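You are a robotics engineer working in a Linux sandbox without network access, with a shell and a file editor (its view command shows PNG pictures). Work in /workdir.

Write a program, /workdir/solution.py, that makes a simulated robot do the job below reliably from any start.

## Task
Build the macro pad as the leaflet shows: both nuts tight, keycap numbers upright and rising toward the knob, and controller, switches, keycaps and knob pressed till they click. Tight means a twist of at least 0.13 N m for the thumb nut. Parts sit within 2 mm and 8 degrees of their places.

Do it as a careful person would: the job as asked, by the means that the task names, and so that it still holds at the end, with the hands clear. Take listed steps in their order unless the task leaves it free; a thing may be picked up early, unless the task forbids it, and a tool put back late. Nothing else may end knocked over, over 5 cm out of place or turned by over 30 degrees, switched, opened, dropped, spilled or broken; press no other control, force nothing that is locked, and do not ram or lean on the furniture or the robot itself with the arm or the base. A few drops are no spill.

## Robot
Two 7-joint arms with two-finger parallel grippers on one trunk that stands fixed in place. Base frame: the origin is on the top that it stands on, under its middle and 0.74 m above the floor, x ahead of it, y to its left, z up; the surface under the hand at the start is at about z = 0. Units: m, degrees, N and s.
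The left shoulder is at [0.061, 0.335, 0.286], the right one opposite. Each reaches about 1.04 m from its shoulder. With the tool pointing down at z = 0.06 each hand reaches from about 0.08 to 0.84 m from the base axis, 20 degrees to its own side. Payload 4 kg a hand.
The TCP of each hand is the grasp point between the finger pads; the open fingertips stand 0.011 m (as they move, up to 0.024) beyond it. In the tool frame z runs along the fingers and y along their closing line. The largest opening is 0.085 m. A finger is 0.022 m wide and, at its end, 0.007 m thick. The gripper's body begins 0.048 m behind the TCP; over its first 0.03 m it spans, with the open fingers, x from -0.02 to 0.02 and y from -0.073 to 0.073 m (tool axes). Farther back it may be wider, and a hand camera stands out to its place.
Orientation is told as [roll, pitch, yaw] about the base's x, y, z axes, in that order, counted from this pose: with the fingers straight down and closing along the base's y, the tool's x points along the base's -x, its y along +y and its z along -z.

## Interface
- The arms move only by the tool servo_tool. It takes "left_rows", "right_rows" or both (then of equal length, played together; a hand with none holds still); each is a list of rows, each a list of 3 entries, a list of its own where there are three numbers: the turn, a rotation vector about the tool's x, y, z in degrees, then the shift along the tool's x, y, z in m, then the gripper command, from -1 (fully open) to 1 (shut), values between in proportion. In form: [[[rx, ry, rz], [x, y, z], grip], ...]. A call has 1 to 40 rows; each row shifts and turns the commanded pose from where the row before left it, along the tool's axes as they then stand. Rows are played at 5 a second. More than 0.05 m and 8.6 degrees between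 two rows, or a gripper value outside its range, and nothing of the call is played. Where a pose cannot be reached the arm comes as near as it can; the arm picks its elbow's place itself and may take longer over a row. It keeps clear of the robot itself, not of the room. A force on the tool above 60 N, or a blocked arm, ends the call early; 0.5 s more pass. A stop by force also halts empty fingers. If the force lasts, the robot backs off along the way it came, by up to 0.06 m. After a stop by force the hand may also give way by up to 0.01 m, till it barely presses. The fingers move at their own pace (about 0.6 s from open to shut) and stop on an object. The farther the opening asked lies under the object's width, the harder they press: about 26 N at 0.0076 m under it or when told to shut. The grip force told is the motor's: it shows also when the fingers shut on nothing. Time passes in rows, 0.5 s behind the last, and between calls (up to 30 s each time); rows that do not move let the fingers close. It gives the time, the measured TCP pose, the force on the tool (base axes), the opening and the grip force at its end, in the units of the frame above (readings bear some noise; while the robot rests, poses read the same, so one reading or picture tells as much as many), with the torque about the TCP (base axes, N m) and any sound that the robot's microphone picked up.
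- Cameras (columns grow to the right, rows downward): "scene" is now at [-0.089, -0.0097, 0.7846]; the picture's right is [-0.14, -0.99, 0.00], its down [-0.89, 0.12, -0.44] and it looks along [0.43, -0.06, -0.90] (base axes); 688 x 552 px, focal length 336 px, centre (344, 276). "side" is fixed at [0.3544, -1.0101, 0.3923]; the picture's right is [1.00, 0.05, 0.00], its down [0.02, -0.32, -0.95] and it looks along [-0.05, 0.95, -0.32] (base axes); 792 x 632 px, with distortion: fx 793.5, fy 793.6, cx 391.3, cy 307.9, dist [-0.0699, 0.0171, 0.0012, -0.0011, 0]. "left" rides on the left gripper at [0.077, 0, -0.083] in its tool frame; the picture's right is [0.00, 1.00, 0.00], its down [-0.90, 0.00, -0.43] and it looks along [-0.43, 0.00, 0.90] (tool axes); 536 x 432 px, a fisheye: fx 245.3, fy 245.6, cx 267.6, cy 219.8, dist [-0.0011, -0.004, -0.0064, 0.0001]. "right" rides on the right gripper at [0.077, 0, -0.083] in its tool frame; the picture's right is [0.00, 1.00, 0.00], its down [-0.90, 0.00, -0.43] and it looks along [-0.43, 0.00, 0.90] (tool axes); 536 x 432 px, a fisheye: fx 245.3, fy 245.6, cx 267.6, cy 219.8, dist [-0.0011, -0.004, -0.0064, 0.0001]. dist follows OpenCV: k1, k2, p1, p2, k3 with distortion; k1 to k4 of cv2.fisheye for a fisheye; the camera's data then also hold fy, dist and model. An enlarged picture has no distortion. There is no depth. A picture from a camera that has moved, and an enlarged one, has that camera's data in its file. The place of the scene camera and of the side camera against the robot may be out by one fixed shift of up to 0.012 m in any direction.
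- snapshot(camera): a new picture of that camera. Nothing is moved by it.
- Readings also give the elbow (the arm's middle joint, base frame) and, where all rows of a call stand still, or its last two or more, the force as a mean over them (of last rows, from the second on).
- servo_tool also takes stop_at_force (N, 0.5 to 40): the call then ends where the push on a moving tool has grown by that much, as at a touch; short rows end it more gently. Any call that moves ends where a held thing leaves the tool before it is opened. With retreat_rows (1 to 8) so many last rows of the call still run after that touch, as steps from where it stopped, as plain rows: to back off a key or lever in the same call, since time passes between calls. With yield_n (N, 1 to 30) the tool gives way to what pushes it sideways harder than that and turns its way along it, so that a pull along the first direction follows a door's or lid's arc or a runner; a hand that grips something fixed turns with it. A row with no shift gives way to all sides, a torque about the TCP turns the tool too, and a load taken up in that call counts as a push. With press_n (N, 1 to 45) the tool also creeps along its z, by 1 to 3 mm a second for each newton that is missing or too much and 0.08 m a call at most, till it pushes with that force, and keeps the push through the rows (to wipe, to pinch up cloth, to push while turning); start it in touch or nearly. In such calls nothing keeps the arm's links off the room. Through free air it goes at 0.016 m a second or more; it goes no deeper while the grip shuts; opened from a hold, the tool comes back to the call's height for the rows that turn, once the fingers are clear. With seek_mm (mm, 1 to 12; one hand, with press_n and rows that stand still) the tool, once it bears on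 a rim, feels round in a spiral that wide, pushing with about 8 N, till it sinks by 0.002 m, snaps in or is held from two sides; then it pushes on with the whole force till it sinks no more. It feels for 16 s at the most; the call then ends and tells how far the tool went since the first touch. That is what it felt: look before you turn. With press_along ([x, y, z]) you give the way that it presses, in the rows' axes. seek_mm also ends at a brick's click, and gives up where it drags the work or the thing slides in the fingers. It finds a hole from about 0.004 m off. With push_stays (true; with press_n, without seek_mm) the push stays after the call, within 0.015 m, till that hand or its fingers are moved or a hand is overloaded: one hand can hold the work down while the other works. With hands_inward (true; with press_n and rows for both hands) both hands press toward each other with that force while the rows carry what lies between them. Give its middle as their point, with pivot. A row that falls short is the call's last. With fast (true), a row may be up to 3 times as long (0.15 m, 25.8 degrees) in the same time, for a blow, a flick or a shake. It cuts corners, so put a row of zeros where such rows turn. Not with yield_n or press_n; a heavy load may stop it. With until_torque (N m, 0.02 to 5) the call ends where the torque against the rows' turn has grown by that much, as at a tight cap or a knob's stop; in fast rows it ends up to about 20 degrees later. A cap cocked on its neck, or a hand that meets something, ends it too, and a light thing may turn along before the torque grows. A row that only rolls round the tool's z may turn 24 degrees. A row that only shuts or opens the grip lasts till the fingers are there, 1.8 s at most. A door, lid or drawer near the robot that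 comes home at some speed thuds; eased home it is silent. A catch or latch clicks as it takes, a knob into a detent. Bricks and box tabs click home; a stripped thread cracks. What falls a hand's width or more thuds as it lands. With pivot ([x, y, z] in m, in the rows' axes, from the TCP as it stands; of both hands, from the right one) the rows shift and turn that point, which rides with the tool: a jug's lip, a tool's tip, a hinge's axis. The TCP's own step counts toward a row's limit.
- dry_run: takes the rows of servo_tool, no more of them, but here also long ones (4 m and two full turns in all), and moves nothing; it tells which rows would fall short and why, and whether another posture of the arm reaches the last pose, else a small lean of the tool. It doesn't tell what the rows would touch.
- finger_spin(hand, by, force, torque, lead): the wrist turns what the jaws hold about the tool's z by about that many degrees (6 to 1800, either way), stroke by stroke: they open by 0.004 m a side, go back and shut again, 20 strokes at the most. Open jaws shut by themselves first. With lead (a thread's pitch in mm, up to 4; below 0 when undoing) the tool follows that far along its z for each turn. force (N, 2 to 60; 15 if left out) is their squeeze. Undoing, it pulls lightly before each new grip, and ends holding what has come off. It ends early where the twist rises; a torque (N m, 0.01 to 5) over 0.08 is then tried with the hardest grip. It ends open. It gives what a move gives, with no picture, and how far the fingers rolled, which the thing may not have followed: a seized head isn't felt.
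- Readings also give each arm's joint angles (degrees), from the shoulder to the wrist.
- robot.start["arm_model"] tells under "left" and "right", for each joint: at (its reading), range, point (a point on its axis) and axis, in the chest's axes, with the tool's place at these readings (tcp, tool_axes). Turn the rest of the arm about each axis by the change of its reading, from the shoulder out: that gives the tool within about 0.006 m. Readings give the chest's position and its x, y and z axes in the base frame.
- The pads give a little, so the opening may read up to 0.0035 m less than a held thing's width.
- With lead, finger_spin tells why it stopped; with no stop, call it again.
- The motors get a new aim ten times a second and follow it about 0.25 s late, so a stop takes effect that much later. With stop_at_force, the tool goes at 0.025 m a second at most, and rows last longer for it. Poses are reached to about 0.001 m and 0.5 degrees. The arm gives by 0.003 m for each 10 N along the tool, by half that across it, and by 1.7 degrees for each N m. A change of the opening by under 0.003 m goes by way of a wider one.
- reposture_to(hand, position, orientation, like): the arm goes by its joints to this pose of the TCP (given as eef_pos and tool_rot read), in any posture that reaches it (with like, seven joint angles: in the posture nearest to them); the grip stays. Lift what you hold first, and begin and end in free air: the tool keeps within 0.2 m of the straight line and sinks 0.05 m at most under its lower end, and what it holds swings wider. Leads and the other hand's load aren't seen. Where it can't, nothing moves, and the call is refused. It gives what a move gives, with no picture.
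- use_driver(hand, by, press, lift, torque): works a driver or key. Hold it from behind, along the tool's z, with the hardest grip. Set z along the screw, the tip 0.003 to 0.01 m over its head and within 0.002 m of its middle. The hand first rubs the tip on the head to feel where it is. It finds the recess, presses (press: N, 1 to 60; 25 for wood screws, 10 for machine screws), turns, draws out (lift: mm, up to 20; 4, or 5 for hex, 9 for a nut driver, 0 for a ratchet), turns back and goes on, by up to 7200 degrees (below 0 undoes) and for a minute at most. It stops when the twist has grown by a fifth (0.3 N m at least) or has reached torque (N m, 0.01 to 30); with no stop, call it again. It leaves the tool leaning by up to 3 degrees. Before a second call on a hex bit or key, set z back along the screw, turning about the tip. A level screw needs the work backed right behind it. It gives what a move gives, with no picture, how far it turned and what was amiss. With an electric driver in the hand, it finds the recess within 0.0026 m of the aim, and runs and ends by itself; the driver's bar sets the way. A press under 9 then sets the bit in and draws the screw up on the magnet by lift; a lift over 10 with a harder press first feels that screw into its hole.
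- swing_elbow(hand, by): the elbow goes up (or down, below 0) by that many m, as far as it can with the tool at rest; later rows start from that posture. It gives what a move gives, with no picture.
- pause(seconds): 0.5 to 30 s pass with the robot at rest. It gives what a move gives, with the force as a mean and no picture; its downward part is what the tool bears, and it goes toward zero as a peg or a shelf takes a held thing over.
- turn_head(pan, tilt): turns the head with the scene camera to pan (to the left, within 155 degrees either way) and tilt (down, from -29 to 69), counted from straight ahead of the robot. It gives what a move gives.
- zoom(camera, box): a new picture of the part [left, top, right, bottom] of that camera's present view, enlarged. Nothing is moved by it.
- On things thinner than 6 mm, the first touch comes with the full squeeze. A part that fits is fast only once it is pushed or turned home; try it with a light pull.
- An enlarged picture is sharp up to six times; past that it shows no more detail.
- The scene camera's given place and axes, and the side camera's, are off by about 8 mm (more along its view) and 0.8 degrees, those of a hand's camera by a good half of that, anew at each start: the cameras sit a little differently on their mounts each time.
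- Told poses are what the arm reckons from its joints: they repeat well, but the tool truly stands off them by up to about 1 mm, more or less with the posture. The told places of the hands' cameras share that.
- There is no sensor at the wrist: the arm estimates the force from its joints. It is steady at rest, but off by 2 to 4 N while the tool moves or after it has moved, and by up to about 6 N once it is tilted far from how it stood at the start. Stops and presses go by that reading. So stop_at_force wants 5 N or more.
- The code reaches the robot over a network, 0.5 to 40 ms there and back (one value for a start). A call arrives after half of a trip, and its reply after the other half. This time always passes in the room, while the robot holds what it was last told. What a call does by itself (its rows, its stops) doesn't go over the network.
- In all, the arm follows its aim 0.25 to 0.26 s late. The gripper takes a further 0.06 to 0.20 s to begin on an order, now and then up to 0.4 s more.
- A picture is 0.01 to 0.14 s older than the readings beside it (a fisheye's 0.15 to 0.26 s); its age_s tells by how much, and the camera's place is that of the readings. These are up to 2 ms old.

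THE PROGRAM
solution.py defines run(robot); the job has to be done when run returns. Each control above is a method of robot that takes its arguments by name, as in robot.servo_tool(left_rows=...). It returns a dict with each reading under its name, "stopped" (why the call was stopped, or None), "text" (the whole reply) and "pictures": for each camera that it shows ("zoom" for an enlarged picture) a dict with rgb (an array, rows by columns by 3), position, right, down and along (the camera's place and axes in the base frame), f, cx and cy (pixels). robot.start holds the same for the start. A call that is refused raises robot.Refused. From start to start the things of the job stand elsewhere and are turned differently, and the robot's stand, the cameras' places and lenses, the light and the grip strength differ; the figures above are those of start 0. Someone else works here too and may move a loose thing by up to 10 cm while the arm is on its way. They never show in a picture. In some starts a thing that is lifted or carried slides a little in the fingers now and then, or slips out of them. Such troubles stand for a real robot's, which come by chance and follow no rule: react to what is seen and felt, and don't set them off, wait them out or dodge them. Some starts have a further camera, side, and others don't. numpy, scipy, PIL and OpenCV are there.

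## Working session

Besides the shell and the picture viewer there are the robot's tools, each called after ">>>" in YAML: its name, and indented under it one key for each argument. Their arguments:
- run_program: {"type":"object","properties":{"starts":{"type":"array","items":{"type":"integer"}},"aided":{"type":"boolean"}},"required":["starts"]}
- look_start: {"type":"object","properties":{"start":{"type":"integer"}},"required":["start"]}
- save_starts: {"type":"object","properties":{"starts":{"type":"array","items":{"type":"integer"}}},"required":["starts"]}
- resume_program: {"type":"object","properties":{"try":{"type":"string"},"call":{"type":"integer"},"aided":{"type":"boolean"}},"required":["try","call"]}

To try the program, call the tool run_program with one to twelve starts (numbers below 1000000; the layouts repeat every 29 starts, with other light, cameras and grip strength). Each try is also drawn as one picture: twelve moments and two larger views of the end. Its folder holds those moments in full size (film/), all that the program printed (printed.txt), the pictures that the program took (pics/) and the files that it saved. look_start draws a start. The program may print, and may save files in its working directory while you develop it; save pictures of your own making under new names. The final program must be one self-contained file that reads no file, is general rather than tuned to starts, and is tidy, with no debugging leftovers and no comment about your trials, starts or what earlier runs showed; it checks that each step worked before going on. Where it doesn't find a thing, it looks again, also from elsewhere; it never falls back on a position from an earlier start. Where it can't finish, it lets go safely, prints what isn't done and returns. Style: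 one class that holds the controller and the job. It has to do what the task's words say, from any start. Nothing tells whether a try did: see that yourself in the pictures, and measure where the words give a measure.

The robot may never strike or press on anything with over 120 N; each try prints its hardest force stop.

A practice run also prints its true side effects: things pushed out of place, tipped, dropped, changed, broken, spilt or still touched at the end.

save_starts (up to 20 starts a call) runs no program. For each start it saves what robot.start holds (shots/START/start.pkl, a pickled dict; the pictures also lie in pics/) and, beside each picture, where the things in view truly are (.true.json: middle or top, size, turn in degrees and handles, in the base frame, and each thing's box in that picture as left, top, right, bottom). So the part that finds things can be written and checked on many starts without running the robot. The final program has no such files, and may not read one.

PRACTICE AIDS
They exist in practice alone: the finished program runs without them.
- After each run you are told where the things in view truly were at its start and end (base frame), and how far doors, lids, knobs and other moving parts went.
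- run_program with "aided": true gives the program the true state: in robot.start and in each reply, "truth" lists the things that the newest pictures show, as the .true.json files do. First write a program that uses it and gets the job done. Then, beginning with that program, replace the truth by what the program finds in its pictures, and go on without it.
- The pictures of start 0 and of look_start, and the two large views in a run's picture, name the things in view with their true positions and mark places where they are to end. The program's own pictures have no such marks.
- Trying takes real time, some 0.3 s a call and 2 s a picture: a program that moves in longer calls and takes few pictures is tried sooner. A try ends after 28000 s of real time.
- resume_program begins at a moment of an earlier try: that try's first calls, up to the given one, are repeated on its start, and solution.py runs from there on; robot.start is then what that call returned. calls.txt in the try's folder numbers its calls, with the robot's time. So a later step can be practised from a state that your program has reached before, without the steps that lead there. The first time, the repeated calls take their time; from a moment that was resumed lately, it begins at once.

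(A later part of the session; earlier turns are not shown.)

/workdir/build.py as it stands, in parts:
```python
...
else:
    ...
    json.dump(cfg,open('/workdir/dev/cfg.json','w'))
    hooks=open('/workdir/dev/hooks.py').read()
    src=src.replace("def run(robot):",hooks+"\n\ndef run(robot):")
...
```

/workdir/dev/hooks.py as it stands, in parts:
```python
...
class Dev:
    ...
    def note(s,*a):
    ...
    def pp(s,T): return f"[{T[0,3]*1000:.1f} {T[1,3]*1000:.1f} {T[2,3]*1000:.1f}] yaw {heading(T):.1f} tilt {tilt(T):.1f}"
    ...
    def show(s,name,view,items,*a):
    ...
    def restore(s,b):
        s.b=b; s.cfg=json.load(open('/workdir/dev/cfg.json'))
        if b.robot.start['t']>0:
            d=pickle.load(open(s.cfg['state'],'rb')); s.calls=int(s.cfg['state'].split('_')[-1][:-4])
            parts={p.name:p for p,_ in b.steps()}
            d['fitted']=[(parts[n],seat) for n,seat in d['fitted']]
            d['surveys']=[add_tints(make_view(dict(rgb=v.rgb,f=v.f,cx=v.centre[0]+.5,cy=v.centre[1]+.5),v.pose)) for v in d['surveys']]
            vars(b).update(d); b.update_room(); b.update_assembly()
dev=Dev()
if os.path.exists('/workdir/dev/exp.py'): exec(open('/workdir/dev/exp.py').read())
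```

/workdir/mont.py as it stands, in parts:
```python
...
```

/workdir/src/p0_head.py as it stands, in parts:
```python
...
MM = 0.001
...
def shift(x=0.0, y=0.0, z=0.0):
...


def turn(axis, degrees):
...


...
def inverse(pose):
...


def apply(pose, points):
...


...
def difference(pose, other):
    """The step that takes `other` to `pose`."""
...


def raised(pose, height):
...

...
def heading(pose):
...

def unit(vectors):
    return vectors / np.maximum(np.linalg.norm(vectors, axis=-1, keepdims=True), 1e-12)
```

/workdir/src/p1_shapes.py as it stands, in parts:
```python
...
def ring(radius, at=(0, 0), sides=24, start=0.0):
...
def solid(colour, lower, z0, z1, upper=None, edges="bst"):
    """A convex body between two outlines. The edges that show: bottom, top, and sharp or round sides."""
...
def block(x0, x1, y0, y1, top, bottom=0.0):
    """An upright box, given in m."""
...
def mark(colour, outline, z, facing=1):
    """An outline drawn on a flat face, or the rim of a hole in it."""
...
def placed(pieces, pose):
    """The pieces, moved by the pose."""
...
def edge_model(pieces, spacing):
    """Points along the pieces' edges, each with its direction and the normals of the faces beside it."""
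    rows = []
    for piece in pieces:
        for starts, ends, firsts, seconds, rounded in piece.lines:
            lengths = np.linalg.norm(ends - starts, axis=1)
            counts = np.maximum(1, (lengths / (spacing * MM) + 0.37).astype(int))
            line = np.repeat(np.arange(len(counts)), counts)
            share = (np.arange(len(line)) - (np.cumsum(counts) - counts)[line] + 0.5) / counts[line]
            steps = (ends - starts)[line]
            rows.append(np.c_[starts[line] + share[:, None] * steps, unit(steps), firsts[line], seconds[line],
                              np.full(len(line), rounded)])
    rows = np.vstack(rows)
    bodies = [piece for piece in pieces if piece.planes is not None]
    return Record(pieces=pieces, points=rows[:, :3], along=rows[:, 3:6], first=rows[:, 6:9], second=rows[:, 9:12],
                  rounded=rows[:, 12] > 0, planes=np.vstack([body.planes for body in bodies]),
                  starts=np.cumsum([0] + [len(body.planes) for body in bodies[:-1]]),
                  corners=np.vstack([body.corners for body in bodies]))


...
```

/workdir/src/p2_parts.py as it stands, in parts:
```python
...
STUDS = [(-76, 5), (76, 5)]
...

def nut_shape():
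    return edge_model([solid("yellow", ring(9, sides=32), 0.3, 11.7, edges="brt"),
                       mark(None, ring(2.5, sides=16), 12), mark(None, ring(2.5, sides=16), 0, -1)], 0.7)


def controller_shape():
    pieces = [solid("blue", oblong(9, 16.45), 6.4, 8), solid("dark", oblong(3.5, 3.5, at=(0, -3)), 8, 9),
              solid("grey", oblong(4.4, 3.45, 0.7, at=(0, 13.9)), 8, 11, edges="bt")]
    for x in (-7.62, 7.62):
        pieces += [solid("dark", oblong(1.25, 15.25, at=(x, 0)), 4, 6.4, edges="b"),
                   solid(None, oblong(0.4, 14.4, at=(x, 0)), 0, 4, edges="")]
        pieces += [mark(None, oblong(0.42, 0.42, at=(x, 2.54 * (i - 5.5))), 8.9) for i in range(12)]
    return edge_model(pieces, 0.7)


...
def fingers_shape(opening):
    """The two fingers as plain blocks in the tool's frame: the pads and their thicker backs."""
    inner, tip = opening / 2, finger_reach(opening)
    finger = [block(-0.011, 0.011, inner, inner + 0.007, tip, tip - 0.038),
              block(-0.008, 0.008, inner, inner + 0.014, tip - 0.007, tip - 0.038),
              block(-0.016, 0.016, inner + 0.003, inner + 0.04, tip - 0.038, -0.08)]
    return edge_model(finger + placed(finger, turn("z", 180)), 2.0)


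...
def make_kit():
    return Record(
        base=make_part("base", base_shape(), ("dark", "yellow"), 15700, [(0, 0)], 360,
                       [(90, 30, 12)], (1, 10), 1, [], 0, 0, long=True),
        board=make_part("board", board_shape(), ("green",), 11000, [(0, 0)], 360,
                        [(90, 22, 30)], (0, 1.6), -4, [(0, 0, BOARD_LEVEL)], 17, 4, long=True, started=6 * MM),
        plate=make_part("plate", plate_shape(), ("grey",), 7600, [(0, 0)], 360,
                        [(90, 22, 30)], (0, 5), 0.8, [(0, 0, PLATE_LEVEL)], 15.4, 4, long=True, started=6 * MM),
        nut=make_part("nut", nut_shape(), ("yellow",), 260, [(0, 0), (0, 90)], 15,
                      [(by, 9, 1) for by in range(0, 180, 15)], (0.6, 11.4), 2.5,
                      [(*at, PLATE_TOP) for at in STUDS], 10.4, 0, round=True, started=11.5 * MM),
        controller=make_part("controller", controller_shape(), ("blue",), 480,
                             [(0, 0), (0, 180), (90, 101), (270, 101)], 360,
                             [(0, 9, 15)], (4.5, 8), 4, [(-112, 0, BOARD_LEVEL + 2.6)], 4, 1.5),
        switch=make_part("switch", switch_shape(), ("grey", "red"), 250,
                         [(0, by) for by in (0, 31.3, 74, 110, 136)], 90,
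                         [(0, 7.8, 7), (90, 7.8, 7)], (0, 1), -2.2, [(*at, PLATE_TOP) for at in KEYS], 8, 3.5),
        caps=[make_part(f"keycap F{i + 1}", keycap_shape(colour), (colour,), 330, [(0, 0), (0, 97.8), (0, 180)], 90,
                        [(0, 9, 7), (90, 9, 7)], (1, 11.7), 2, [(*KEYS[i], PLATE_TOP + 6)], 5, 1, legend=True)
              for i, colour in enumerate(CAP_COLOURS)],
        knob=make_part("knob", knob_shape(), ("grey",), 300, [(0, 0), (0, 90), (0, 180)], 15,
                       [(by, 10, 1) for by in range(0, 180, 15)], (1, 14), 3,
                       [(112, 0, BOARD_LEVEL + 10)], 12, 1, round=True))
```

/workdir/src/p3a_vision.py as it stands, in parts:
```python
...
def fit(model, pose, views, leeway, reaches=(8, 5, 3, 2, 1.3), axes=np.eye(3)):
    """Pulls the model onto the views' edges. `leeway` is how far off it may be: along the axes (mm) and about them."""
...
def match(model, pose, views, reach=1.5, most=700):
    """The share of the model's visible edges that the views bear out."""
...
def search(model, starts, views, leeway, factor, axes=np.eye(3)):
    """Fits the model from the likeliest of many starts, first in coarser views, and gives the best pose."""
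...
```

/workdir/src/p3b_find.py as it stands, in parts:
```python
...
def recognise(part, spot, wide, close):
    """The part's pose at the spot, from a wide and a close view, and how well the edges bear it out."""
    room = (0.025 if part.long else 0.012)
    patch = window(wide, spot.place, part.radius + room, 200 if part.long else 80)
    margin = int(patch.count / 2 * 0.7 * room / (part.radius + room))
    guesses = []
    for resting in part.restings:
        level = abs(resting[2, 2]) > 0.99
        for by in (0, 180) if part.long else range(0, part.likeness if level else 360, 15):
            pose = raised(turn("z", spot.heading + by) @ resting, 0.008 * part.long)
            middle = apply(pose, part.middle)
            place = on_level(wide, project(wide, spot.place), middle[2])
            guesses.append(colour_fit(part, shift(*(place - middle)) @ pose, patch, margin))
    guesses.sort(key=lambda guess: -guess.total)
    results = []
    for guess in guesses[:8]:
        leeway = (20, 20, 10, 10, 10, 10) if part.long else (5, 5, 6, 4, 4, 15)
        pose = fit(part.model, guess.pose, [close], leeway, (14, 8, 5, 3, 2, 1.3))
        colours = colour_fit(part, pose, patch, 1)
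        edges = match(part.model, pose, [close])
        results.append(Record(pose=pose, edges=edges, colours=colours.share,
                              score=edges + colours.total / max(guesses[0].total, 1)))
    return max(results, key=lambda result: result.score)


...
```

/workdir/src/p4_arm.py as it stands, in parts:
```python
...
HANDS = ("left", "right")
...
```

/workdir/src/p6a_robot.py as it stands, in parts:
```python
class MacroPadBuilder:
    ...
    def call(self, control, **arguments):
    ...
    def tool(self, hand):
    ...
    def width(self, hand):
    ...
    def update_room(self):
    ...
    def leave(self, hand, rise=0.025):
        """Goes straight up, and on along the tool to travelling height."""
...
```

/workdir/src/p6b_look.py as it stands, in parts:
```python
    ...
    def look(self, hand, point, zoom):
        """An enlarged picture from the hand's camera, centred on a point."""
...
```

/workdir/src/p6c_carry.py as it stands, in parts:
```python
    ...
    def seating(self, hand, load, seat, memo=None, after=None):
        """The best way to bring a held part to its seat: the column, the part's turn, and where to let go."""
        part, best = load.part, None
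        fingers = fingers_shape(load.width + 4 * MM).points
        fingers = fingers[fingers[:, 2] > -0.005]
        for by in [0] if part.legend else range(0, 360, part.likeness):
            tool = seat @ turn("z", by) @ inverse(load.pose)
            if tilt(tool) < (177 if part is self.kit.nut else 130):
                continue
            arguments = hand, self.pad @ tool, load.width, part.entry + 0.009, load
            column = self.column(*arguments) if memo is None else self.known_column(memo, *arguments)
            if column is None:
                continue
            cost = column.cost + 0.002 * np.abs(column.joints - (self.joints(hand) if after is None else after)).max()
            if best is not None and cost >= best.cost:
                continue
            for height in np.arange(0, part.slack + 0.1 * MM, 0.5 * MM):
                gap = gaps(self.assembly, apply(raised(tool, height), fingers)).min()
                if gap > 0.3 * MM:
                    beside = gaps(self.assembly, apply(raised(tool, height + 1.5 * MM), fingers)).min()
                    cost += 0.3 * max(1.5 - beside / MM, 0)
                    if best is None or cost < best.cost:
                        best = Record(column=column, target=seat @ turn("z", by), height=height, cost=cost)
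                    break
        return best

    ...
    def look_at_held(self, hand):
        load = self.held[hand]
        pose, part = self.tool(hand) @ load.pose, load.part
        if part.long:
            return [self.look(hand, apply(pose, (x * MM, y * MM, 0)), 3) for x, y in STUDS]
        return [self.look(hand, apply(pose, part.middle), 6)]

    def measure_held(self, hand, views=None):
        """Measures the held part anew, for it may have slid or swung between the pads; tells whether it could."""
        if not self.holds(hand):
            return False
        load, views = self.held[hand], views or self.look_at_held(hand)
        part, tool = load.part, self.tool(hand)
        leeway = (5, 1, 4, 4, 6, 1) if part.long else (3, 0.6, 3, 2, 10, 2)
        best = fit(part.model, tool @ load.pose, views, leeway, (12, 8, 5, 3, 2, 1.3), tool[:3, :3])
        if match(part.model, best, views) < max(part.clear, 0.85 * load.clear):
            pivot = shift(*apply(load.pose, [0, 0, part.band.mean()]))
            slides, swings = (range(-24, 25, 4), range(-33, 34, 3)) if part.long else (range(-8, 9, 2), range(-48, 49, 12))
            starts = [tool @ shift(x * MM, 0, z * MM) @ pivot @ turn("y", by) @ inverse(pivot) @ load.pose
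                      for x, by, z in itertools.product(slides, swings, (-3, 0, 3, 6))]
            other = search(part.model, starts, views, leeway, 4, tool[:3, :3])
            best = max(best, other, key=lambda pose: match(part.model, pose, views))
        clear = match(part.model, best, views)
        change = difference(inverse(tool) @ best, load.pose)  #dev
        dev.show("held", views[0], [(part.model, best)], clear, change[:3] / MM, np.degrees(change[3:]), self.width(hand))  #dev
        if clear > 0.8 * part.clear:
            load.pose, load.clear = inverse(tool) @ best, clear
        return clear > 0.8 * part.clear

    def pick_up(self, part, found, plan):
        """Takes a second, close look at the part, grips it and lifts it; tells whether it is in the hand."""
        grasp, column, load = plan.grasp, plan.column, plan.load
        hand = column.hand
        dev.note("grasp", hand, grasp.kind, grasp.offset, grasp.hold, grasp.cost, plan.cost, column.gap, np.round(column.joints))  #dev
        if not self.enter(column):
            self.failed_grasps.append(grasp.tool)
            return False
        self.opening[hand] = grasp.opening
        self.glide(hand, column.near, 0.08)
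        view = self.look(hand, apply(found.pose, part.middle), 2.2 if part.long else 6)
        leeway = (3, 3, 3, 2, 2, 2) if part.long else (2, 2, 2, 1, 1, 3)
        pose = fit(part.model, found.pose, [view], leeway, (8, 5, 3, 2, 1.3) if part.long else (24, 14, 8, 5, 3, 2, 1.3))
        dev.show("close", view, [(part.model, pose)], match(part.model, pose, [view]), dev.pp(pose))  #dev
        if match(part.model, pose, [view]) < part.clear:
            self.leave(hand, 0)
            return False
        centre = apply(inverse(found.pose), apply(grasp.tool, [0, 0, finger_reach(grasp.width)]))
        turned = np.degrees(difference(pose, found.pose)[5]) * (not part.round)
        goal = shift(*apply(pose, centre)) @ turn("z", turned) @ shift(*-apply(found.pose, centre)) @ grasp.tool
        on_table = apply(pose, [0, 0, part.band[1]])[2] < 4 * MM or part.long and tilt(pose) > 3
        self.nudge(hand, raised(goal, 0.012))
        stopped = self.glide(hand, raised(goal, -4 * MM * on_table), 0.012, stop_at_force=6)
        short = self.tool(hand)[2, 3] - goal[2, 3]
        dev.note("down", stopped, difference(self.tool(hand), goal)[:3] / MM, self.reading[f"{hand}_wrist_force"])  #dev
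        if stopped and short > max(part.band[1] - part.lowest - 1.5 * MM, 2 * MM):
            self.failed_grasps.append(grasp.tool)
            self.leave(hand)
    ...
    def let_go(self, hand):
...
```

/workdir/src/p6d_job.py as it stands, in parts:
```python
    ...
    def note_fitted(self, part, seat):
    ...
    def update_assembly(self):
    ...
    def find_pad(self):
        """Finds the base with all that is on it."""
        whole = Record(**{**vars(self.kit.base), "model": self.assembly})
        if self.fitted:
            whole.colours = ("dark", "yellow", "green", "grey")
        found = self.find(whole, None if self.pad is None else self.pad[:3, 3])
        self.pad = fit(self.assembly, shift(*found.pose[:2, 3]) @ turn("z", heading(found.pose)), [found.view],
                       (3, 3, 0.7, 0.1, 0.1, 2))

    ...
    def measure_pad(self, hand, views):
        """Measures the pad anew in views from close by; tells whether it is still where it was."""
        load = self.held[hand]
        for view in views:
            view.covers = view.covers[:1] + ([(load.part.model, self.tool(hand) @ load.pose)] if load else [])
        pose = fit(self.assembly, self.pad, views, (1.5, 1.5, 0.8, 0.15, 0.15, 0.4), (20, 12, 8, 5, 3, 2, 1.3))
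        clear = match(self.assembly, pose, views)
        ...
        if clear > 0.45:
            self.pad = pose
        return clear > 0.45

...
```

View /tmp/m.png

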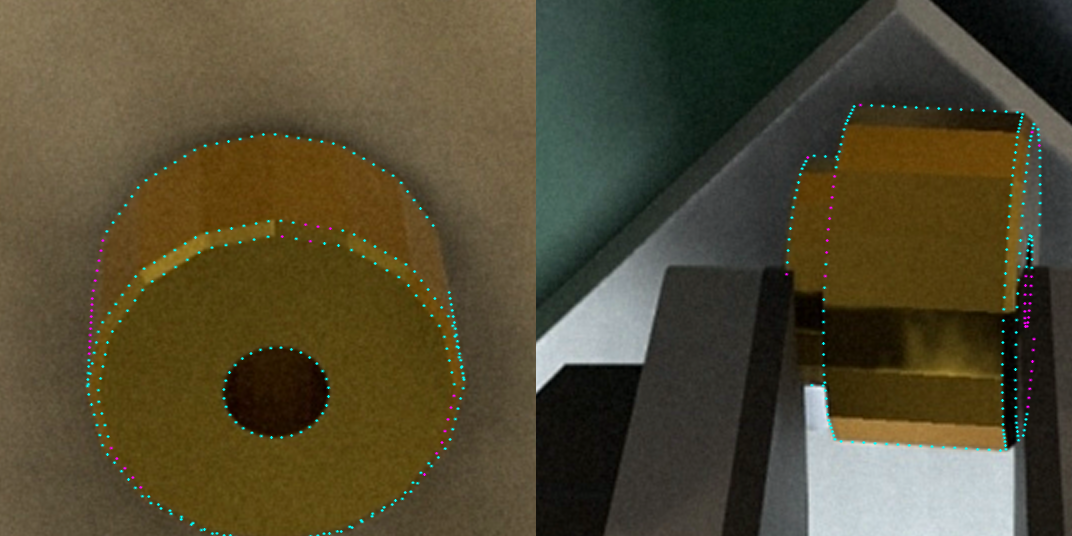

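```bash
cd /workdir && cat > dev/ed.py <<'EOF'
def sub(f,a,b,n=1):
    f='/workdir/'+f; s=open(f).read(); assert s.count(a)>=1,(f,a); assert n!=1 or s.count(a)==1,('many',f,a); open(f,'w').write(s.replace(a,b))
def between(f,a,b,new):
    f='/workdir/'+f; s=open(f).read(); i=s.index(a); j=s.index(b,i+1) if b else len(s); open(f,'w').write(s[:i]+new+s[j:])
EOF
python3 - <<'EOF'
exec(open('/workdir/dev/ed.py').read())
between('src/p2_parts.py','def nut_shape','def controller_shape','''def nut_shape():
    return edge_model([solid("yellow", ring(6.2, sides=16), 0, 2.5, edges="br"),
                       solid("yellow", ring(9, sides=16), 2.5, 11.5, edges="brt"),
                       solid("yellow", ring(9, sides=16), 11.5, 12, ring(8.5, sides=16), edges="t"),
                       mark(None, ring(2.55, sides=16), 12), mark(None, ring(2.55, sides=16), 0, -1)], 0.7)


''')
sub('src/p2_parts.py','''[(0, 0), (0, 90)], 15,
                      [(by, 9, 1) for by in range(0, 180, 15)], (0.6, 11.4), 2.5,''','''[(0, 0), (11.25, 90), (0, 180)], 22.5,
                      [(by, 8.83, 1.7) for by in np.arange(11.25, 180, 22.5)], (2.5, 11.5), 2.5,''')
sub('src/p2_parts.py','''    return edge_model(finger + placed(finger, turn("z", 180)), 2.0)''','''    body = block(-0.02, 0.02, -0.073, 0.073, -0.048, -0.078)
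    return edge_model(finger + placed(finger, turn("z", 180)) + [body], 2.0)''')
sub('src/p2_parts.py','"""The two fingers as plain blocks in the tool\'s frame: the pads and their thicker backs."""','"""The gripper as plain blocks in the tool\'s frame: the pads, their thicker backs and the body."""')
sub('src/p1_shapes.py','''            lengths = np.linalg.norm(ends - starts, axis=1)
            counts = np.maximum(1, (lengths / (spacing * MM) + 0.37).astype(int))''','''            counts = np.linalg.norm(ends - starts, axis=1) / (spacing * MM)
            counts = np.maximum(1, np.minimum(counts, 20 + counts / 4) + 0.37).astype(int)''')
sub('src/p3b_find.py','range(0, part.likeness if level else 360, 15)','np.arange(0, part.likeness if level else 360, 15)')
sub('src/p6c_carry.py','else range(0, 360, part.likeness):','else np.arange(0, 360, part.likeness):')
sub('src/p6c_carry.py','''            return [self.look(hand, apply(pose, (x * MM, y * MM, 0)), 3) for x, y in STUDS]''','''            return [self.look(hand, self.tool(hand)[:3, 3] + (self.tool(hand) @ shift(x, 0, 0.02))[:3, 3]
                              - self.tool(hand)[:3, 3], 3) for x in (0.085, 0)]'''.replace('''self.tool(hand)[:3, 3] + (self.tool(hand) @ shift(x, 0, 0.02))[:3, 3]
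                              - self.tool(hand)[:3, 3]''','apply(self.tool(hand), (x, 0, 0.02))'))
between('src/p6c_carry.py','        view = self.look(hand, apply(found.pose, part.middle), 2.2','        centre = apply(inverse(found.pose)','''        pose = self.look_again(hand, part, found)
        if pose is None:
            self.leave(hand, 0)
            return False
''')
sub('src/p6c_carry.py','''    def pick_up(''','''    def look_again(self, hand, part, found):
        """The part's pose as seen from just above it; None if it is no longer there."""
        view = self.look(hand, apply(found.pose, part.middle), 2.2 if part.long else 6)
        if part.long:
            pose = fit(part.model, found.pose, [view], (3, 3, 3, 2, 2, 2))
        else:
            starts = [shift(*np.multiply(step, 2 * MM)) @ found.pose
                      for step in itertools.product(range(-2, 3), range(-2, 3), range(-1, 2))]
            pose = search(part.model, starts, [view], (2, 2, 1, 1, 1, 3), 4)
        dev.show("close", view, [(part.model, pose)], match(part.model, pose, [view]), dev.pp(pose))  #dev
        return pose if match(part.model, pose, [view]) > part.clear else None

    def pick_up(''')
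sub('src/p6c_carry.py','''        turned = np.degrees(difference(pose, found.pose)[5]) * (not part.round)
''','''        turned = np.degrees(difference(pose, found.pose)[5])
''')
sub('src/p6c_carry.py','''        best = fit(part.model, tool @ load.pose, views, leeway, (12, 8, 5, 3, 2, 1.3), tool[:3, :3])''','''        best = fit(part.model, tool @ load.pose, views, np.multiply(leeway, (0.4, 1, 0.2, 0.5, 0.4, 1)), (12, 8, 5, 3, 2, 1.3), tool[:3, :3])''')
sub('src/p6d_job.py','''        pose = fit(self.assembly, self.pad, views, (1.5, 1.5, 0.8, 0.15, 0.15, 0.4), (20, 12, 8, 5, 3, 2, 1.3))''','''        pose = fit(self.assembly, levelled(self.pad), views, (1.5, 1.5, 0.5, 0.15, 0.15, 0.4), (20, 12, 8, 5, 3, 2, 1.3))''')
sub('src/p6d_job.py','''shift(*found.pose[:2, 3]) @ turn("z", heading(found.pose)), [found.view],
                       (3''','''levelled(found.pose), [found.view], (3''')
sub('src/p0_head.py','''def unit(vectors):''','''def levelled(pose):
    """The pose laid flat on the table."""
    return shift(*pose[:2, 3]) @ turn("z", heading(pose))


def unit(vectors):''')
EOF
grep -n "apply(self.tool(hand), (x, 0" src/p6c_carry.py
cat > dev/exp.py <<'EOF'
def _check(b,hand,part,seat):
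    pts=[apply(b.pad,(x*MM,y*MM,0.02)) for x,y in STUDS] if part.long else [apply(b.pad@seat,part.middle)]
    views=[b.look(hand,p,4 if part.long else 5) for p in pts]
    b.measure_pad(hand,views)
    T=fit(part.model,b.pad@seat,views,(1,1,3,1,1,1)); dev.show('check',views[-1],[(part.model,T)],match(part.model,T,views),dev.pp(inverse(b.pad@seat)@T))
def _nut(b,hand,part,seat):
    b.at_rest=False; v=b.look(hand,apply(b.pad@seat,part.middle),6)
    T=search(part.model,[b.pad@raised(seat,h*MM)@turn('z',a) for h in range(0,13) for a in (0,7,15)],[v],(1,1,2,1,1,10),4)
    dev.show('nut',v,[(part.model,T)],match(part.model,T,[v]),dev.pp(inverse(b.pad@seat)@T),'tool',dev.pp(inverse(b.pad@seat)@b.tool(hand)),b.reading[hand+'_wrist_force'],b.reading[hand+'_moment'],b.width(hand))
def _fasten(b,hand,part,seat):
    if part.long:
        b.let_go(hand); b.leave(hand); b.note_fitted(part,seat); _check(b,hand,part,seat)
        return True
    if part is b.kit.nut:
        g=1.0
        _nut(b,hand,part,seat)
        b.call('servo_tool',**{hand+'_rows':[[[0,0,0],[0,0,0],g]]*5},press_n=6); _nut(b,hand,part,seat)
        b.call('servo_tool',**{hand+'_rows':[[[0,0,10],[0,0,0],g]]*12},press_n=6); _nut(b,hand,part,seat)
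        for i in range(4):
            r=b.call('finger_spin',hand=hand,by=360,force=15,torque=0.16,lead=1.0)
            _nut(b,hand,part,seat)
            if r['stopped']: break
    raise RuntimeError('stop here')
dev.fasten=_fasten
EOF
ls runs/008_start2/*.pkl runs/008_start4/*.pkl; python3 build.py peek=1 until=3 state=/workdir/runs/008_start2/state_101.pkl
```

```text
90:            return [self.look(hand, apply(self.tool(hand), (x, 0, 0.02)), 3) for x in (0.085, 0)]
runs/008_start2/state_101.pkl
runs/008_start2/state_20.pkl
runs/008_start2/state_62.pkl
runs/008_start4/state_106.pkl
runs/008_start4/state_151.pkl
runs/008_start4/state_20.pkl
1489 lines
```

>>> resume_program:
  try: "008_start2"
  call: 101

```text
start 2: the program ran to its end; ended at 279 s after 52 calls; force stops 0; side effects: none; picture: runs/009_start2/film.png
truly, at the start (base frame, m): macro pad base middle [0.269, -0.031, 0.017], turned -89.0 degrees; circuit board middle [0.39, 0.079, 0.023], turned -90.0 degrees; switch plate middle [0.353, -0.165, 0.014], turned -90.0 degrees; thumb nut middle [0.38, -0.402, 0.006], turned 149.0 degrees; thumb nut middle [0.094, -0.075, 0.006], turned -163.0 degrees; blue controller middle [0.203, 0.372, 0.006], turned -133.0 degrees; key switch middle [0.131, -0.124, 0.008], turned -101.0 degrees; key switch middle [0.2, 0.103, 0.008], turned 51.0 degrees; key switch middle [0.352, 0.229, 0.008], turned 49.0 degrees; key switch middle [0.162, 0.139, 0.008], turned 2.0 degrees; key switch middle [0.169, -0.035, 0.008], turned 113.0 degrees; key switch middle [0.199, 0.051, 0.008], turned 45.0 degrees; red keycap middle [0.326, -0.303, 0.006], turned -67.0 degrees; orange keycap middle [0.385, -0.305, 0.006], turned 6.0 degrees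; yellow keycap middle [0.193, -0.358, 0.006], turned -113.0 degrees; green keycap middle [0.463, -0.342, 0.006], turned -71.0 degrees
truly, at the end (base frame, m): macro pad base middle [0.269, -0.031, 0.017], turned -89.0 degrees; circuit board middle [0.269, -0.031, 0.029], turned -89.0 degrees; switch plate middle [0.27, -0.031, 0.022], turned -89.0 degrees; thumb nut middle [0.38, -0.402, 0.006], turned 149.0 degrees; thumb nut middle [0.273, 0.045, 0.032], turned 117.0 degrees; blue controller middle [0.203, 0.372, 0.006], turned -133.0 degrees; key switch middle [0.131, -0.124, 0.008], turned -101.0 degrees; key switch middle [0.2, 0.103, 0.008], turned 51.0 degrees; key switch middle [0.352, 0.229, 0.008], turned 49.0 degrees; key switch middle [0.162, 0.139, 0.008], turned 2.0 degrees; key switch middle [0.169, -0.035, 0.008], turned 113.0 degrees; key switch middle [0.199, 0.051, 0.008], turned 45.0 degrees; red keycap middle [0.326, -0.303, 0.006], turned -67.0 degrees; orange keycap middle [0.385, -0.305, 0.006], turned 6.0 degrees; yellow keycap middle [0.193, -0.358, 0.006], turned -113.0 degrees; green keycap middle [0.463, -0.342, 0.006], turned -71.0 degrees
Not finished: stop here
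```

```bash
cd /workdir && cut -c1-230 runs/009_start2/log.txt; python3 mont.py /tmp/m.png 4 0.65 $(ls runs/009_start2/dbg/*.jpg | tail -12)
```

```text
c101 t0 r0 ===== 2 nut
c106 t112 r7 106_nut 0.765 0.645 0.822 [93.8 -75.4 0.8] yaw -5.8 tilt 0.2
c106 t112 r7 grasp left (168.750 252.958 0) 0.000 0.743 0.004 0.559 0.012 [85 29 0 111 0 39 22]
c111 t120 r13 111_close 0.726 [94.1 -75.4 0.6] yaw -5.8 tilt 0.1
c114 t124 r15 down None [-0.16 0.55 -0.34] (0.300 -0.300 1.400)
c115 t125 r16 shut 0.018 28.700 (-0.100 0.200 2.000)
c119 t128 r19 119_held 0.767 [0.59 -0.53 0.06] [-0.22 0.18 0.03] 0.018
c119 t128 r19 seating 0.063 0.000 0.027 [53 25 0 121 -0 35 2] 179.825
c123 t132 r25 123_held 0.766 [-0.65 0.43 0.16] [0.17 0.07 0.32] 0.018
c126 t134 r27 126_held 0.775 [-0.21 -0.34 -0.10] [0.19 -0.32 0.11] 0.018
c126 t134 r27 126_pad 0.719 [1.78 0.70 -0.04] [270.4 -30.4 0.4] yaw -88.7 tilt 0.1
c131 t139 r33 set in stopped in row 6 (left [-0.08 -0.52 5.18] (0.300 0.100 1.400)
c133 t140 r36 133_held 0.699 [0.18 0.38 -0.17] [-0.20 0.17 1.47] 0.017
c133 t140 r36 off True 0.795 5.359 0.232 0
c135 t141 r38 135_nut 0.772 [0.8 0.1 5.3] yaw 12.3 tilt 0.2 tool [0.5 0.0 32.6] yaw 33.7 tilt 179.6 (0.300 0.000 1.100) (0.080 0.130 0.120) 0.017
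c138 t144 r45 138_nut 0.773 [0.8 0.1 5.4] yaw 12.2 tilt 0.1 tool [0.5 0.0 32.6] yaw 33.7 tilt 179.5 (-0.400 1.000 6.000) (0.090 0.150 0.100) 0.017
c141 t149 r56 141_nut 0.747 [1.6 -0.0 4.9] yaw 3.9 tilt 0.2 tool [0.7 0.4 32.2] yaw -86.8 tilt 179.5 (-0.100 0.600 7.000) (0.170 0.130 0.060) 0.017
c142 t180 r98 TEXT finger_spin (fingers rolled: 360.0 strokes: 4)
c144 t181 r100 144_nut 0.839 [1.7 -0.1 4.2] yaw 3.6 tilt 0.1 tool [0.5 0.4 31.8] yaw -86.6 tilt 179.3 (0.200 -1.000 -0.100) (0.050 0.050 0.000) 0.026
c145 t213 r145 TEXT finger_spin (fingers rolled: 360.0 strokes: 4)
c147 t214 r148 147_nut 0.835 [1.7 -0.3 3.3] yaw 3.3 tilt 0.1 tool [0.5 -0.1 31.2] yaw -86.8 tilt 179.6 (0.600 -0.900 0.800) (0.140 0.110 -0.050) 0.026
c148 t246 r193 TEXT finger_spin (fingers rolled: 360.0 strokes: 4)
c150 t247 r195 150_nut 0.832 [1.5 -0.4 2.6] yaw 3.3 tilt 0.0 tool [0.4 -0.3 30.6] yaw -86.9 tilt 179.3 (-0.400 0.800 1.300) (0.010 -0.090 -0.100) 0.026
c151 t278 r254 TEXT finger_spin (fingers rolled: 360.0 strokes: 4)
c153 t279 r257 153_nut 0.825 [1.4 -0.6 1.9] yaw 3.3 tilt 0.1 tool [0.5 -0.3 30.1] yaw -87.0 tilt 179.2 (0.300 -0.100 0.400) (0.010 0.130 -0.060) 0.026
```

View /tmp/m.png

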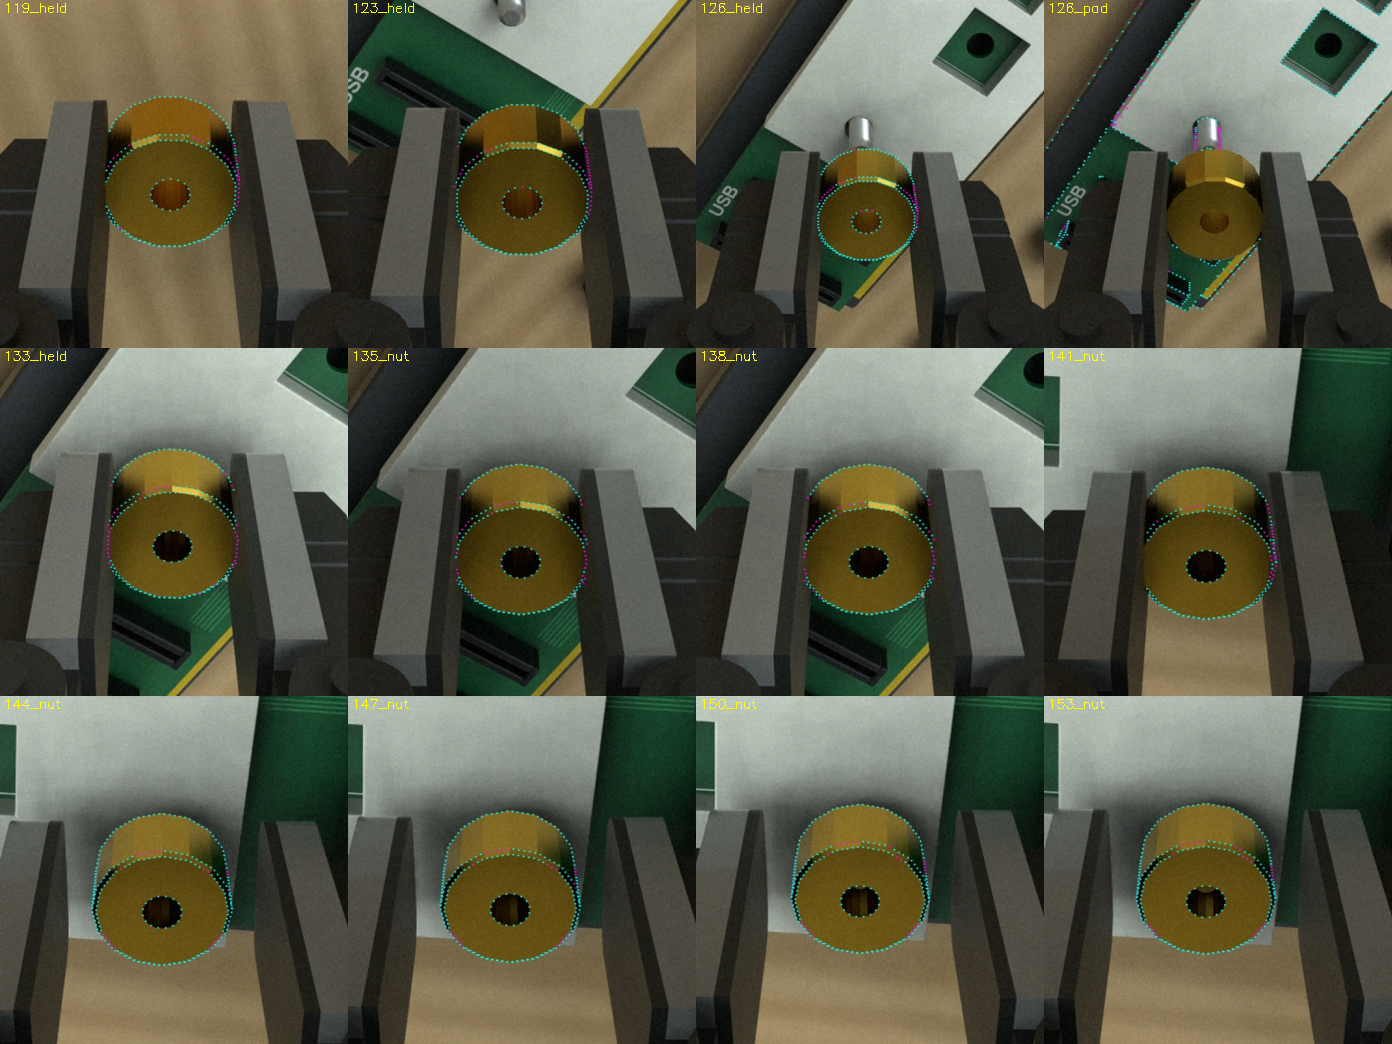

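```bash
cd /workdir && head -3 runs/009_start2/calls.txt; tail -3 runs/009_start2/calls.txt; python3 - <<'EOF'
exec(open('/workdir/dev/ed.py').read())
sub('dev/hooks.py',"""            vars(b).update(d); b.update_room(); b.update_assembly()""","""            vars(b).update(d); b.update_room(); b.update_assembly()
            if 'exp' in s.cfg:
                b.aim={h:b.tool(h) for h in HANDS}; b.opening={h:b.width(h) for h in HANDS}; s.calls=s.cfg.get('call',s.calls)
                b.build=lambda: globals()['exp%d'%s.cfg['exp']](b)""")
EOF
cat >> dev/exp.py <<'EOF'
def exp1(b):
    hand='left'; part=b.kit.nut; seat=part.seats[0]
    def rows(n,deg,dz,g): return {hand+'_rows':[[[0,0,deg],[0,0,dz],g]]*n}
    def rep(tag,r): dev.note(tag,r['stopped'],'yaw',r[hand+'_tool_rot'],r[hand+'_eef_pos'][2]*1000,r[hand+'_wrist_force'],r[hand+'_moment'],r[hand+'_width']*1000,r[hand+'_grasp_force'])
    def see():
        b.at_rest=False; v=b.look(hand,apply(b.pad@seat,part.middle),4); b.held[hand]=Record(part=part,pose=inverse(b.tool(hand))@b.pad@seat); b.measure_pad(hand,[v]); _nut(b,hand,part,seat)
    see(); op=1-2*0.026/0.085
    rep('back',b.call('servo_tool',**rows(5,-24,0,op)))
    for i in range(5):
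        rep('shut',b.call('servo_tool',**rows(1,0,0,1)))
        r=b.call('servo_tool',**rows(12,20,0.8*MM/18,1),until_torque=0.06); rep('turn',r)
        if r['stopped']: break
        rep('open',b.call('servo_tool',**rows(1,0,0,op)))
        rep('back',b.call('servo_tool',**rows(10,-24,0,op)))
    see()
    for i in range(8):
        rep('step',b.call('servo_tool',**rows(2,2.5,0,1))); see()
EOF
python3 build.py exp=1 call=153 state=/workdir/runs/008_start2/state_101.pkl
```

```text
1 3.4 s reposture_to
2 4.5 s servo_tool
3 5.5 s pause
151 278.0 s finger_spin
152 279.0 s pause
153 279.0 s zoom
1492 lines
```

>>> resume_program:
  try: "009_start2"
  call: 153

```text
start 2: the program ran to its end; ended at 325 s after 55 calls; force stops 0; side effects: pad nut1 is still touched; picture: runs/010_start2/film.png
truly, at the start (base frame, m): macro pad base middle [0.269, -0.031, 0.017], turned -89.0 degrees; circuit board middle [0.39, 0.079, 0.023], turned -90.0 degrees; switch plate middle [0.353, -0.165, 0.014], turned -90.0 degrees; thumb nut middle [0.38, -0.402, 0.006], turned 149.0 degrees; thumb nut middle [0.094, -0.075, 0.006], turned -163.0 degrees; blue controller middle [0.203, 0.372, 0.006], turned -133.0 degrees; key switch middle [0.131, -0.124, 0.008], turned -101.0 degrees; key switch middle [0.2, 0.103, 0.008], turned 51.0 degrees; key switch middle [0.352, 0.229, 0.008], turned 49.0 degrees; key switch middle [0.162, 0.139, 0.008], turned 2.0 degrees; key switch middle [0.169, -0.035, 0.008], turned 113.0 degrees; key switch middle [0.199, 0.051, 0.008], turned 45.0 degrees; red keycap middle [0.326, -0.303, 0.006], turned -67.0 degrees; orange keycap middle [0.385, -0.305, 0.006], turned 6.0 degrees; yellow keycap middle [0.193,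 -0.358, 0.006], turned -113.0 degrees; green keycap middle [0.463, -0.342, 0.006], turned -71.0 degrees
truly, at the end (base frame, m): macro pad base middle [0.27, -0.03, 0.017], turned -90.0 degrees; circuit board middle [0.27, -0.03, 0.029], turned -89.0 degrees; switch plate middle [0.27, -0.03, 0.022], turned -89.0 degrees; thumb nut middle [0.38, -0.402, 0.006], turned 149.0 degrees; thumb nut middle [0.274, 0.046, 0.031], turned 164.0 degrees; blue controller middle [0.203, 0.372, 0.006], turned -133.0 degrees; key switch middle [0.131, -0.124, 0.008], turned -101.0 degrees; key switch middle [0.2, 0.103, 0.008], turned 51.0 degrees; key switch middle [0.352, 0.229, 0.008], turned 49.0 degrees; key switch middle [0.162, 0.139, 0.008], turned 2.0 degrees; key switch middle [0.169, -0.035, 0.008], turned 113.0 degrees; key switch middle [0.199, 0.051, 0.008], turned 45.0 degrees; red keycap middle [0.326, -0.303, 0.006], turned -67.0 degrees; orange keycap middle [0.385, -0.305, 0.006], turned 6.0 degrees; yellow keycap middle [0.193, -0.358, 0.006], turned -113.0 degrees; green keycap middle [0.463, -0.342, 0.006], turned -71.0 degrees
```

```bash
cd /workdir && cut -c1-200 runs/010_start2/log.txt
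```

```text
c155 t280 r0 155_pad 0.744 [1.60 -0.60 -0.02] [270.2 -31.7 0.4] yaw -88.9 tilt 0.1
c157 t281 r2 157_nut 0.840 [0.3 -0.5 1.7] yaw 3.3 tilt 0.1 tool [-0.8 -0.3 30.2] yaw -86.8 tilt 179.3 (0.400 -0.100 0.200) (0.020 0.100 -0.090) 0.026
c158 t284 r3 back None yaw (0.900 0.400 124.900) 54.100 (-0.300 -0.500 -0.800) (0.140 -0.010 0.000) 26.100 0.000
c159 t285 r5 shut None yaw (0.900 0.400 124.300) 54.200 (1.300 -0.800 -1.100) (0.100 -0.050 -0.100) 17.500 28.400
c160 t288 r16 turn None yaw (-0.300 -0.600 -115.600) 53.800 (-0.600 2.800 0.800) (-0.150 -0.020 -0.040) 17.500 28.700
c161 t290 r17 open None yaw (-0.300 -0.600 -115.600) 53.800 (0.700 -0.300 0.700) (0.160 0.080 -0.030) 26.400 0.100
c162 t293 r20 back None yaw (0.700 0.400 124.600) 53.400 (0.600 -0.500 1.100) (0.200 0.190 0.070) 26.400 0.100
c163 t294 r23 shut None yaw (0.600 0.300 124.700) 53.500 (3.200 0.700 1.600) (0.180 0.150 -0.100) 16.800 28.900
c164 t295 r26 STOP servo_tool stopped in row 3 (left hand): the torque grew by the amount asked; the commanded pose is now the measured one
c164 t295 r26 turn stopped in row 3 (left hand): the torque grew by the amount asked; the commanded pose is now the measured one yaw (0.100 0.600 92.000) 53.400 (-0.300 0.300 1.400) (0.000 0.020 -0.14
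c166 t296 r31 166_pad 0.770 [0.85 1.66 0.18] [271.0 -30.0 0.6] yaw -89.1 tilt 0.1
c168 t298 r35 168_nut 0.790 [0.4 -0.2 0.9] yaw 0.2 tilt 0.1 tool [-0.3 -0.5 29.2] yaw 0.9 tilt 179.3 (0.100 -0.700 1.000) (0.150 0.140 -0.040) 0.017
c169 t299 r40 step None yaw (0.000 0.600 86.800) 53.300 (1.000 -0.200 0.900) (0.110 0.140 0.060) 16.800 28.600
c171 t300 r44 171_pad 0.778 [0.07 0.09 -0.34] [271.1 -30.0 0.2] yaw -89.0 tilt 0.1
c173 t301 r47 173_nut 0.783 [0.6 -0.1 1.2] yaw 17.4 tilt 0.2 tool [-0.2 -0.3 29.4] yaw -4.2 tilt 179.4 (0.800 -0.200 0.500) (0.060 0.130 0.000) 0.017
c174 t302 r50 step None yaw (0.000 0.600 81.900) 53.300 (1.100 -0.400 0.800) (0.160 0.090 -0.010) 16.800 28.700
c176 t303 r54 176_pad 0.772 [0.16 0.05 0.01] [271.3 -29.9 0.3] yaw -89.0 tilt 0.1
c178 t304 r58 178_nut 0.796 [0.7 -0.1 1.3] yaw 12.3 tilt 0.2 tool [-0.2 -0.3 29.4] yaw -9.1 tilt 179.4 (0.800 -0.700 0.500) (0.160 0.100 -0.020) 0.017
c179 t306 r62 step None yaw (-0.100 0.600 76.900) 53.300 (1.000 -0.700 0.600) (0.040 0.200 0.040) 16.800 28.400
c181 t307 r65 181_pad 0.746 [0.10 -0.27 0.13] [271.4 -30.2 0.4] yaw -89.0 tilt 0.1
c183 t308 r69 183_nut 0.778 [0.7 -0.2 1.4] yaw 7.5 tilt 0.2 tool [-0.4 -0.4 29.3] yaw -14.1 tilt 179.4 (1.300 -0.200 0.600) (0.010 0.190 0.020) 0.017
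c184 t309 r73 step None yaw (0.000 0.500 71.900) 53.300 (0.800 -1.000 0.700) (0.150 0.190 -0.010) 16.800 28.300
c186 t310 r77 186_pad 0.746 [-0.09 0.23 -0.06] [271.3 -29.9 0.3] yaw -89.0 tilt 0.1
c188 t311 r80 188_nut 0.762 [0.6 -0.2 1.2] yaw 2.9 tilt 0.1 tool [-0.2 -0.3 29.4] yaw -19.1 tilt 179.4 (0.600 -1.000 0.900) (0.170 0.190 -0.020) 0.017
c189 t313 r84 step None yaw (0.000 0.500 66.900) 53.300 (0.300 -0.800 0.800) (0.060 0.050 -0.030) 16.800 28.800
c191 t314 r87 191_pad 0.763 [0.06 -0.07 -0.11] [271.3 -30.0 0.2] yaw -89.0 tilt 0.1
c193 t315 r91 193_nut 0.778 [0.7 -0.2 1.3] yaw 20.0 tilt 0.3 tool [-0.3 -0.4 29.5] yaw -24.1 tilt 179.5 (0.400 -0.200 0.800) (0.010 0.070 -0.090) 0.017
c194 t316 r94 step None yaw (0.000 0.500 61.900) 53.300 (0.100 -0.100 1.100) (0.070 0.040 -0.080) 16.800 28.400
c196 t317 r98 196_pad 0.705 [0.09 -0.06 0.07] [271.4 -30.1 0.3] yaw -89.0 tilt 0.1
c198 t318 r102 198_nut 0.788 [0.5 -0.3 1.3] yaw -7.7 tilt 0.2 tool [-0.2 -0.4 29.4] yaw -29.2 tilt 179.5 (-0.100 -0.400 1.000) (0.070 0.040 -0.140) 0.017
c199 t320 r106 step None yaw (0.000 0.500 57.200) 53.200 (0.400 0.800 0.600) (-0.060 0.000 -0.030) 16.800 28.600
c201 t321 r110 201_pad 0.745 [0.04 0.01 -0.10] [271.5 -30.1 0.2] yaw -89.0 tilt 0.1
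c203 t322 r114 203_nut 0.797 [0.6 -0.3 1.3] yaw 10.1 tilt 0.2 tool [-0.3 -0.4 29.3] yaw -33.8 tilt 179.5 (0.200 0.600 0.300) (-0.060 0.010 -0.060) 0.017
c204 t323 r118 step None yaw (0.000 0.500 51.800) 53.200 (0.000 0.300 0.400) (0.070 0.050 -0.090) 16.800 28.700
c206 t324 r122 206_pad 0.758 [-0.09 -0.28 0.08] [271.4 -30.3 0.3] yaw -88.9 tilt 0.1
c208 t326 r125 208_nut 0.751 [0.5 -0.3 1.1] yaw 4.7 tilt 0.2 tool [-0.5 -0.3 29.2] yaw -39.3 tilt 179.5 (0.400 0.300 0.100) (0.110 0.050 -0.100) 0.017
```

```bash
cd /workdir && cat >> dev/exp.py <<'EOF'
def exp2(b):
    hand='left'; part=b.kit.nut; seat=part.seats[0]
    def rows(n,deg,dz,g): return {hand+'_rows':[[[0,0,deg],[0,0,dz],g]]*n}
    def rep(tag,r):
        t=b.call('snapshot',camera='side' if 0 else 'left')['truth']
        dev.note(tag,r['stopped'],'yaw',r[hand+'_tool_rot'][2],r[hand+'_wrist_force'],r[hand+'_moment'],r[hand+'_width']*1000,[(x['name'][:9],x.get('middle'),x.get('turn_deg',x.get('turn'))) for x in t if x['name'] in('macro pad base','thumb nut')])
    t=b.call('snapshot',camera='left')['truth']; dev.note(repr(t)[:1500])
    for i in range(8):
        rep('step',b.call('servo_tool',**rows(2,10,0,1)))
EOF
python3 build.py exp=2 call=208 state=/workdir/runs/008_start2/state_101.pkl; python3 -c "
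import json,glob;d=json.load(open(glob.glob('/workdir/shots/2/pics/*scene.true.json')[0]));print(str(d)[:600])"
```

```text
1492 lines
{'time_s': 0.0, 'things': [{'name': 'macro pad base', 'centre': [0.269, -0.031, 0.017], 'size': [0.262, 0.06, 0.034], 'yaw': -89.0, 'tilt': 0, 'foot_top_z': [0.0, 0.034], 'box': [308, 240, 422, 268]}, {'name': 'circuit board', 'centre': [0.39, 0.079, 0.023], 'size': [0.252, 0.044, 0.022], 'yaw': -90.0, 'tilt': 0, 'foot_top_z': [0.012, 0.034], 'box': [269, 196, 373, 216]}, {'name': 'switch plate', 'centre': [0.353, -0.165, 0.014], 'size': [0.174, 0.044, 0.005], 'yaw': -90.0, 'tilt': 0, 'foot_top_z': [0.012, 0.017], 'box': [386, 213, 460, 233]}, {'name': 'thumb nut', 'centre': [0.38, -0.402, 0.0
```

>>> resume_program:
  try: "010_start2"
  call: 208
  aided: true

```text
start 2: the program ran to its end; ended at 335 s after 17 calls; force stops 0; side effects: pad nut1 is still touched; picture: runs/011_start2/film.png
truly, at the start (base frame, m): macro pad base middle [0.269, -0.031, 0.017], turned -89.0 degrees; circuit board middle [0.39, 0.079, 0.023], turned -90.0 degrees; switch plate middle [0.353, -0.165, 0.014], turned -90.0 degrees; thumb nut middle [0.38, -0.402, 0.006], turned 149.0 degrees; thumb nut middle [0.094, -0.075, 0.006], turned -163.0 degrees; blue controller middle [0.203, 0.372, 0.006], turned -133.0 degrees; key switch middle [0.131, -0.124, 0.008], turned -101.0 degrees; key switch middle [0.2, 0.103, 0.008], turned 51.0 degrees; key switch middle [0.352, 0.229, 0.008], turned 49.0 degrees; key switch middle [0.162, 0.139, 0.008], turned 2.0 degrees; key switch middle [0.169, -0.035, 0.008], turned 113.0 degrees; key switch middle [0.199, 0.051, 0.008], turned 45.0 degrees; red keycap middle [0.326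, -0.303, 0.006], turned -67.0 degrees; orange keycap middle [0.385, -0.305, 0.006], turned 6.0 degrees; yellow keycap middle [0.193, -0.358, 0.006], turned -113.0 degrees; green keycap middle [0.463, -0.342, 0.006], turned -71.0 degrees
truly, at the end (base frame, m): macro pad base middle [0.27, -0.029, 0.017], turned -90.0 degrees; circuit board middle [0.27, -0.029, 0.029], turned -89.0 degrees; switch plate middle [0.27, -0.029, 0.022], turned -89.0 degrees; thumb nut middle [0.38, -0.402, 0.006], turned 149.0 degrees; thumb nut middle [0.274, 0.047, 0.031], turned 5.0 degrees; blue controller middle [0.203, 0.372, 0.006], turned -133.0 degrees; key switch middle [0.131, -0.124, 0.008], turned -101.0 degrees; key switch middle [0.2, 0.103, 0.008], turned 51.0 degrees; key switch middle [0.352, 0.229, 0.008], turned 49.0 degrees; key switch middle [0.162, 0.139, 0.008], turned 2.0 degrees; key switch middle [0.169, -0.035, 0.008], turned 113.0 degrees; key switch middle [0.199, 0.051, 0.008], turned 45.0 degrees; red keycap middle [0.326, -0.303, 0.006], turned -67.0 degrees; orange keycap middle [0.385, -0.305, 0.006], turned 6.0 degrees; yellow keycap middle [0.193, -0.358, 0.006], turned -113.0 degrees; green keycap middle [0.463, -0.342, 0.006], turned -71.0 degrees
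```

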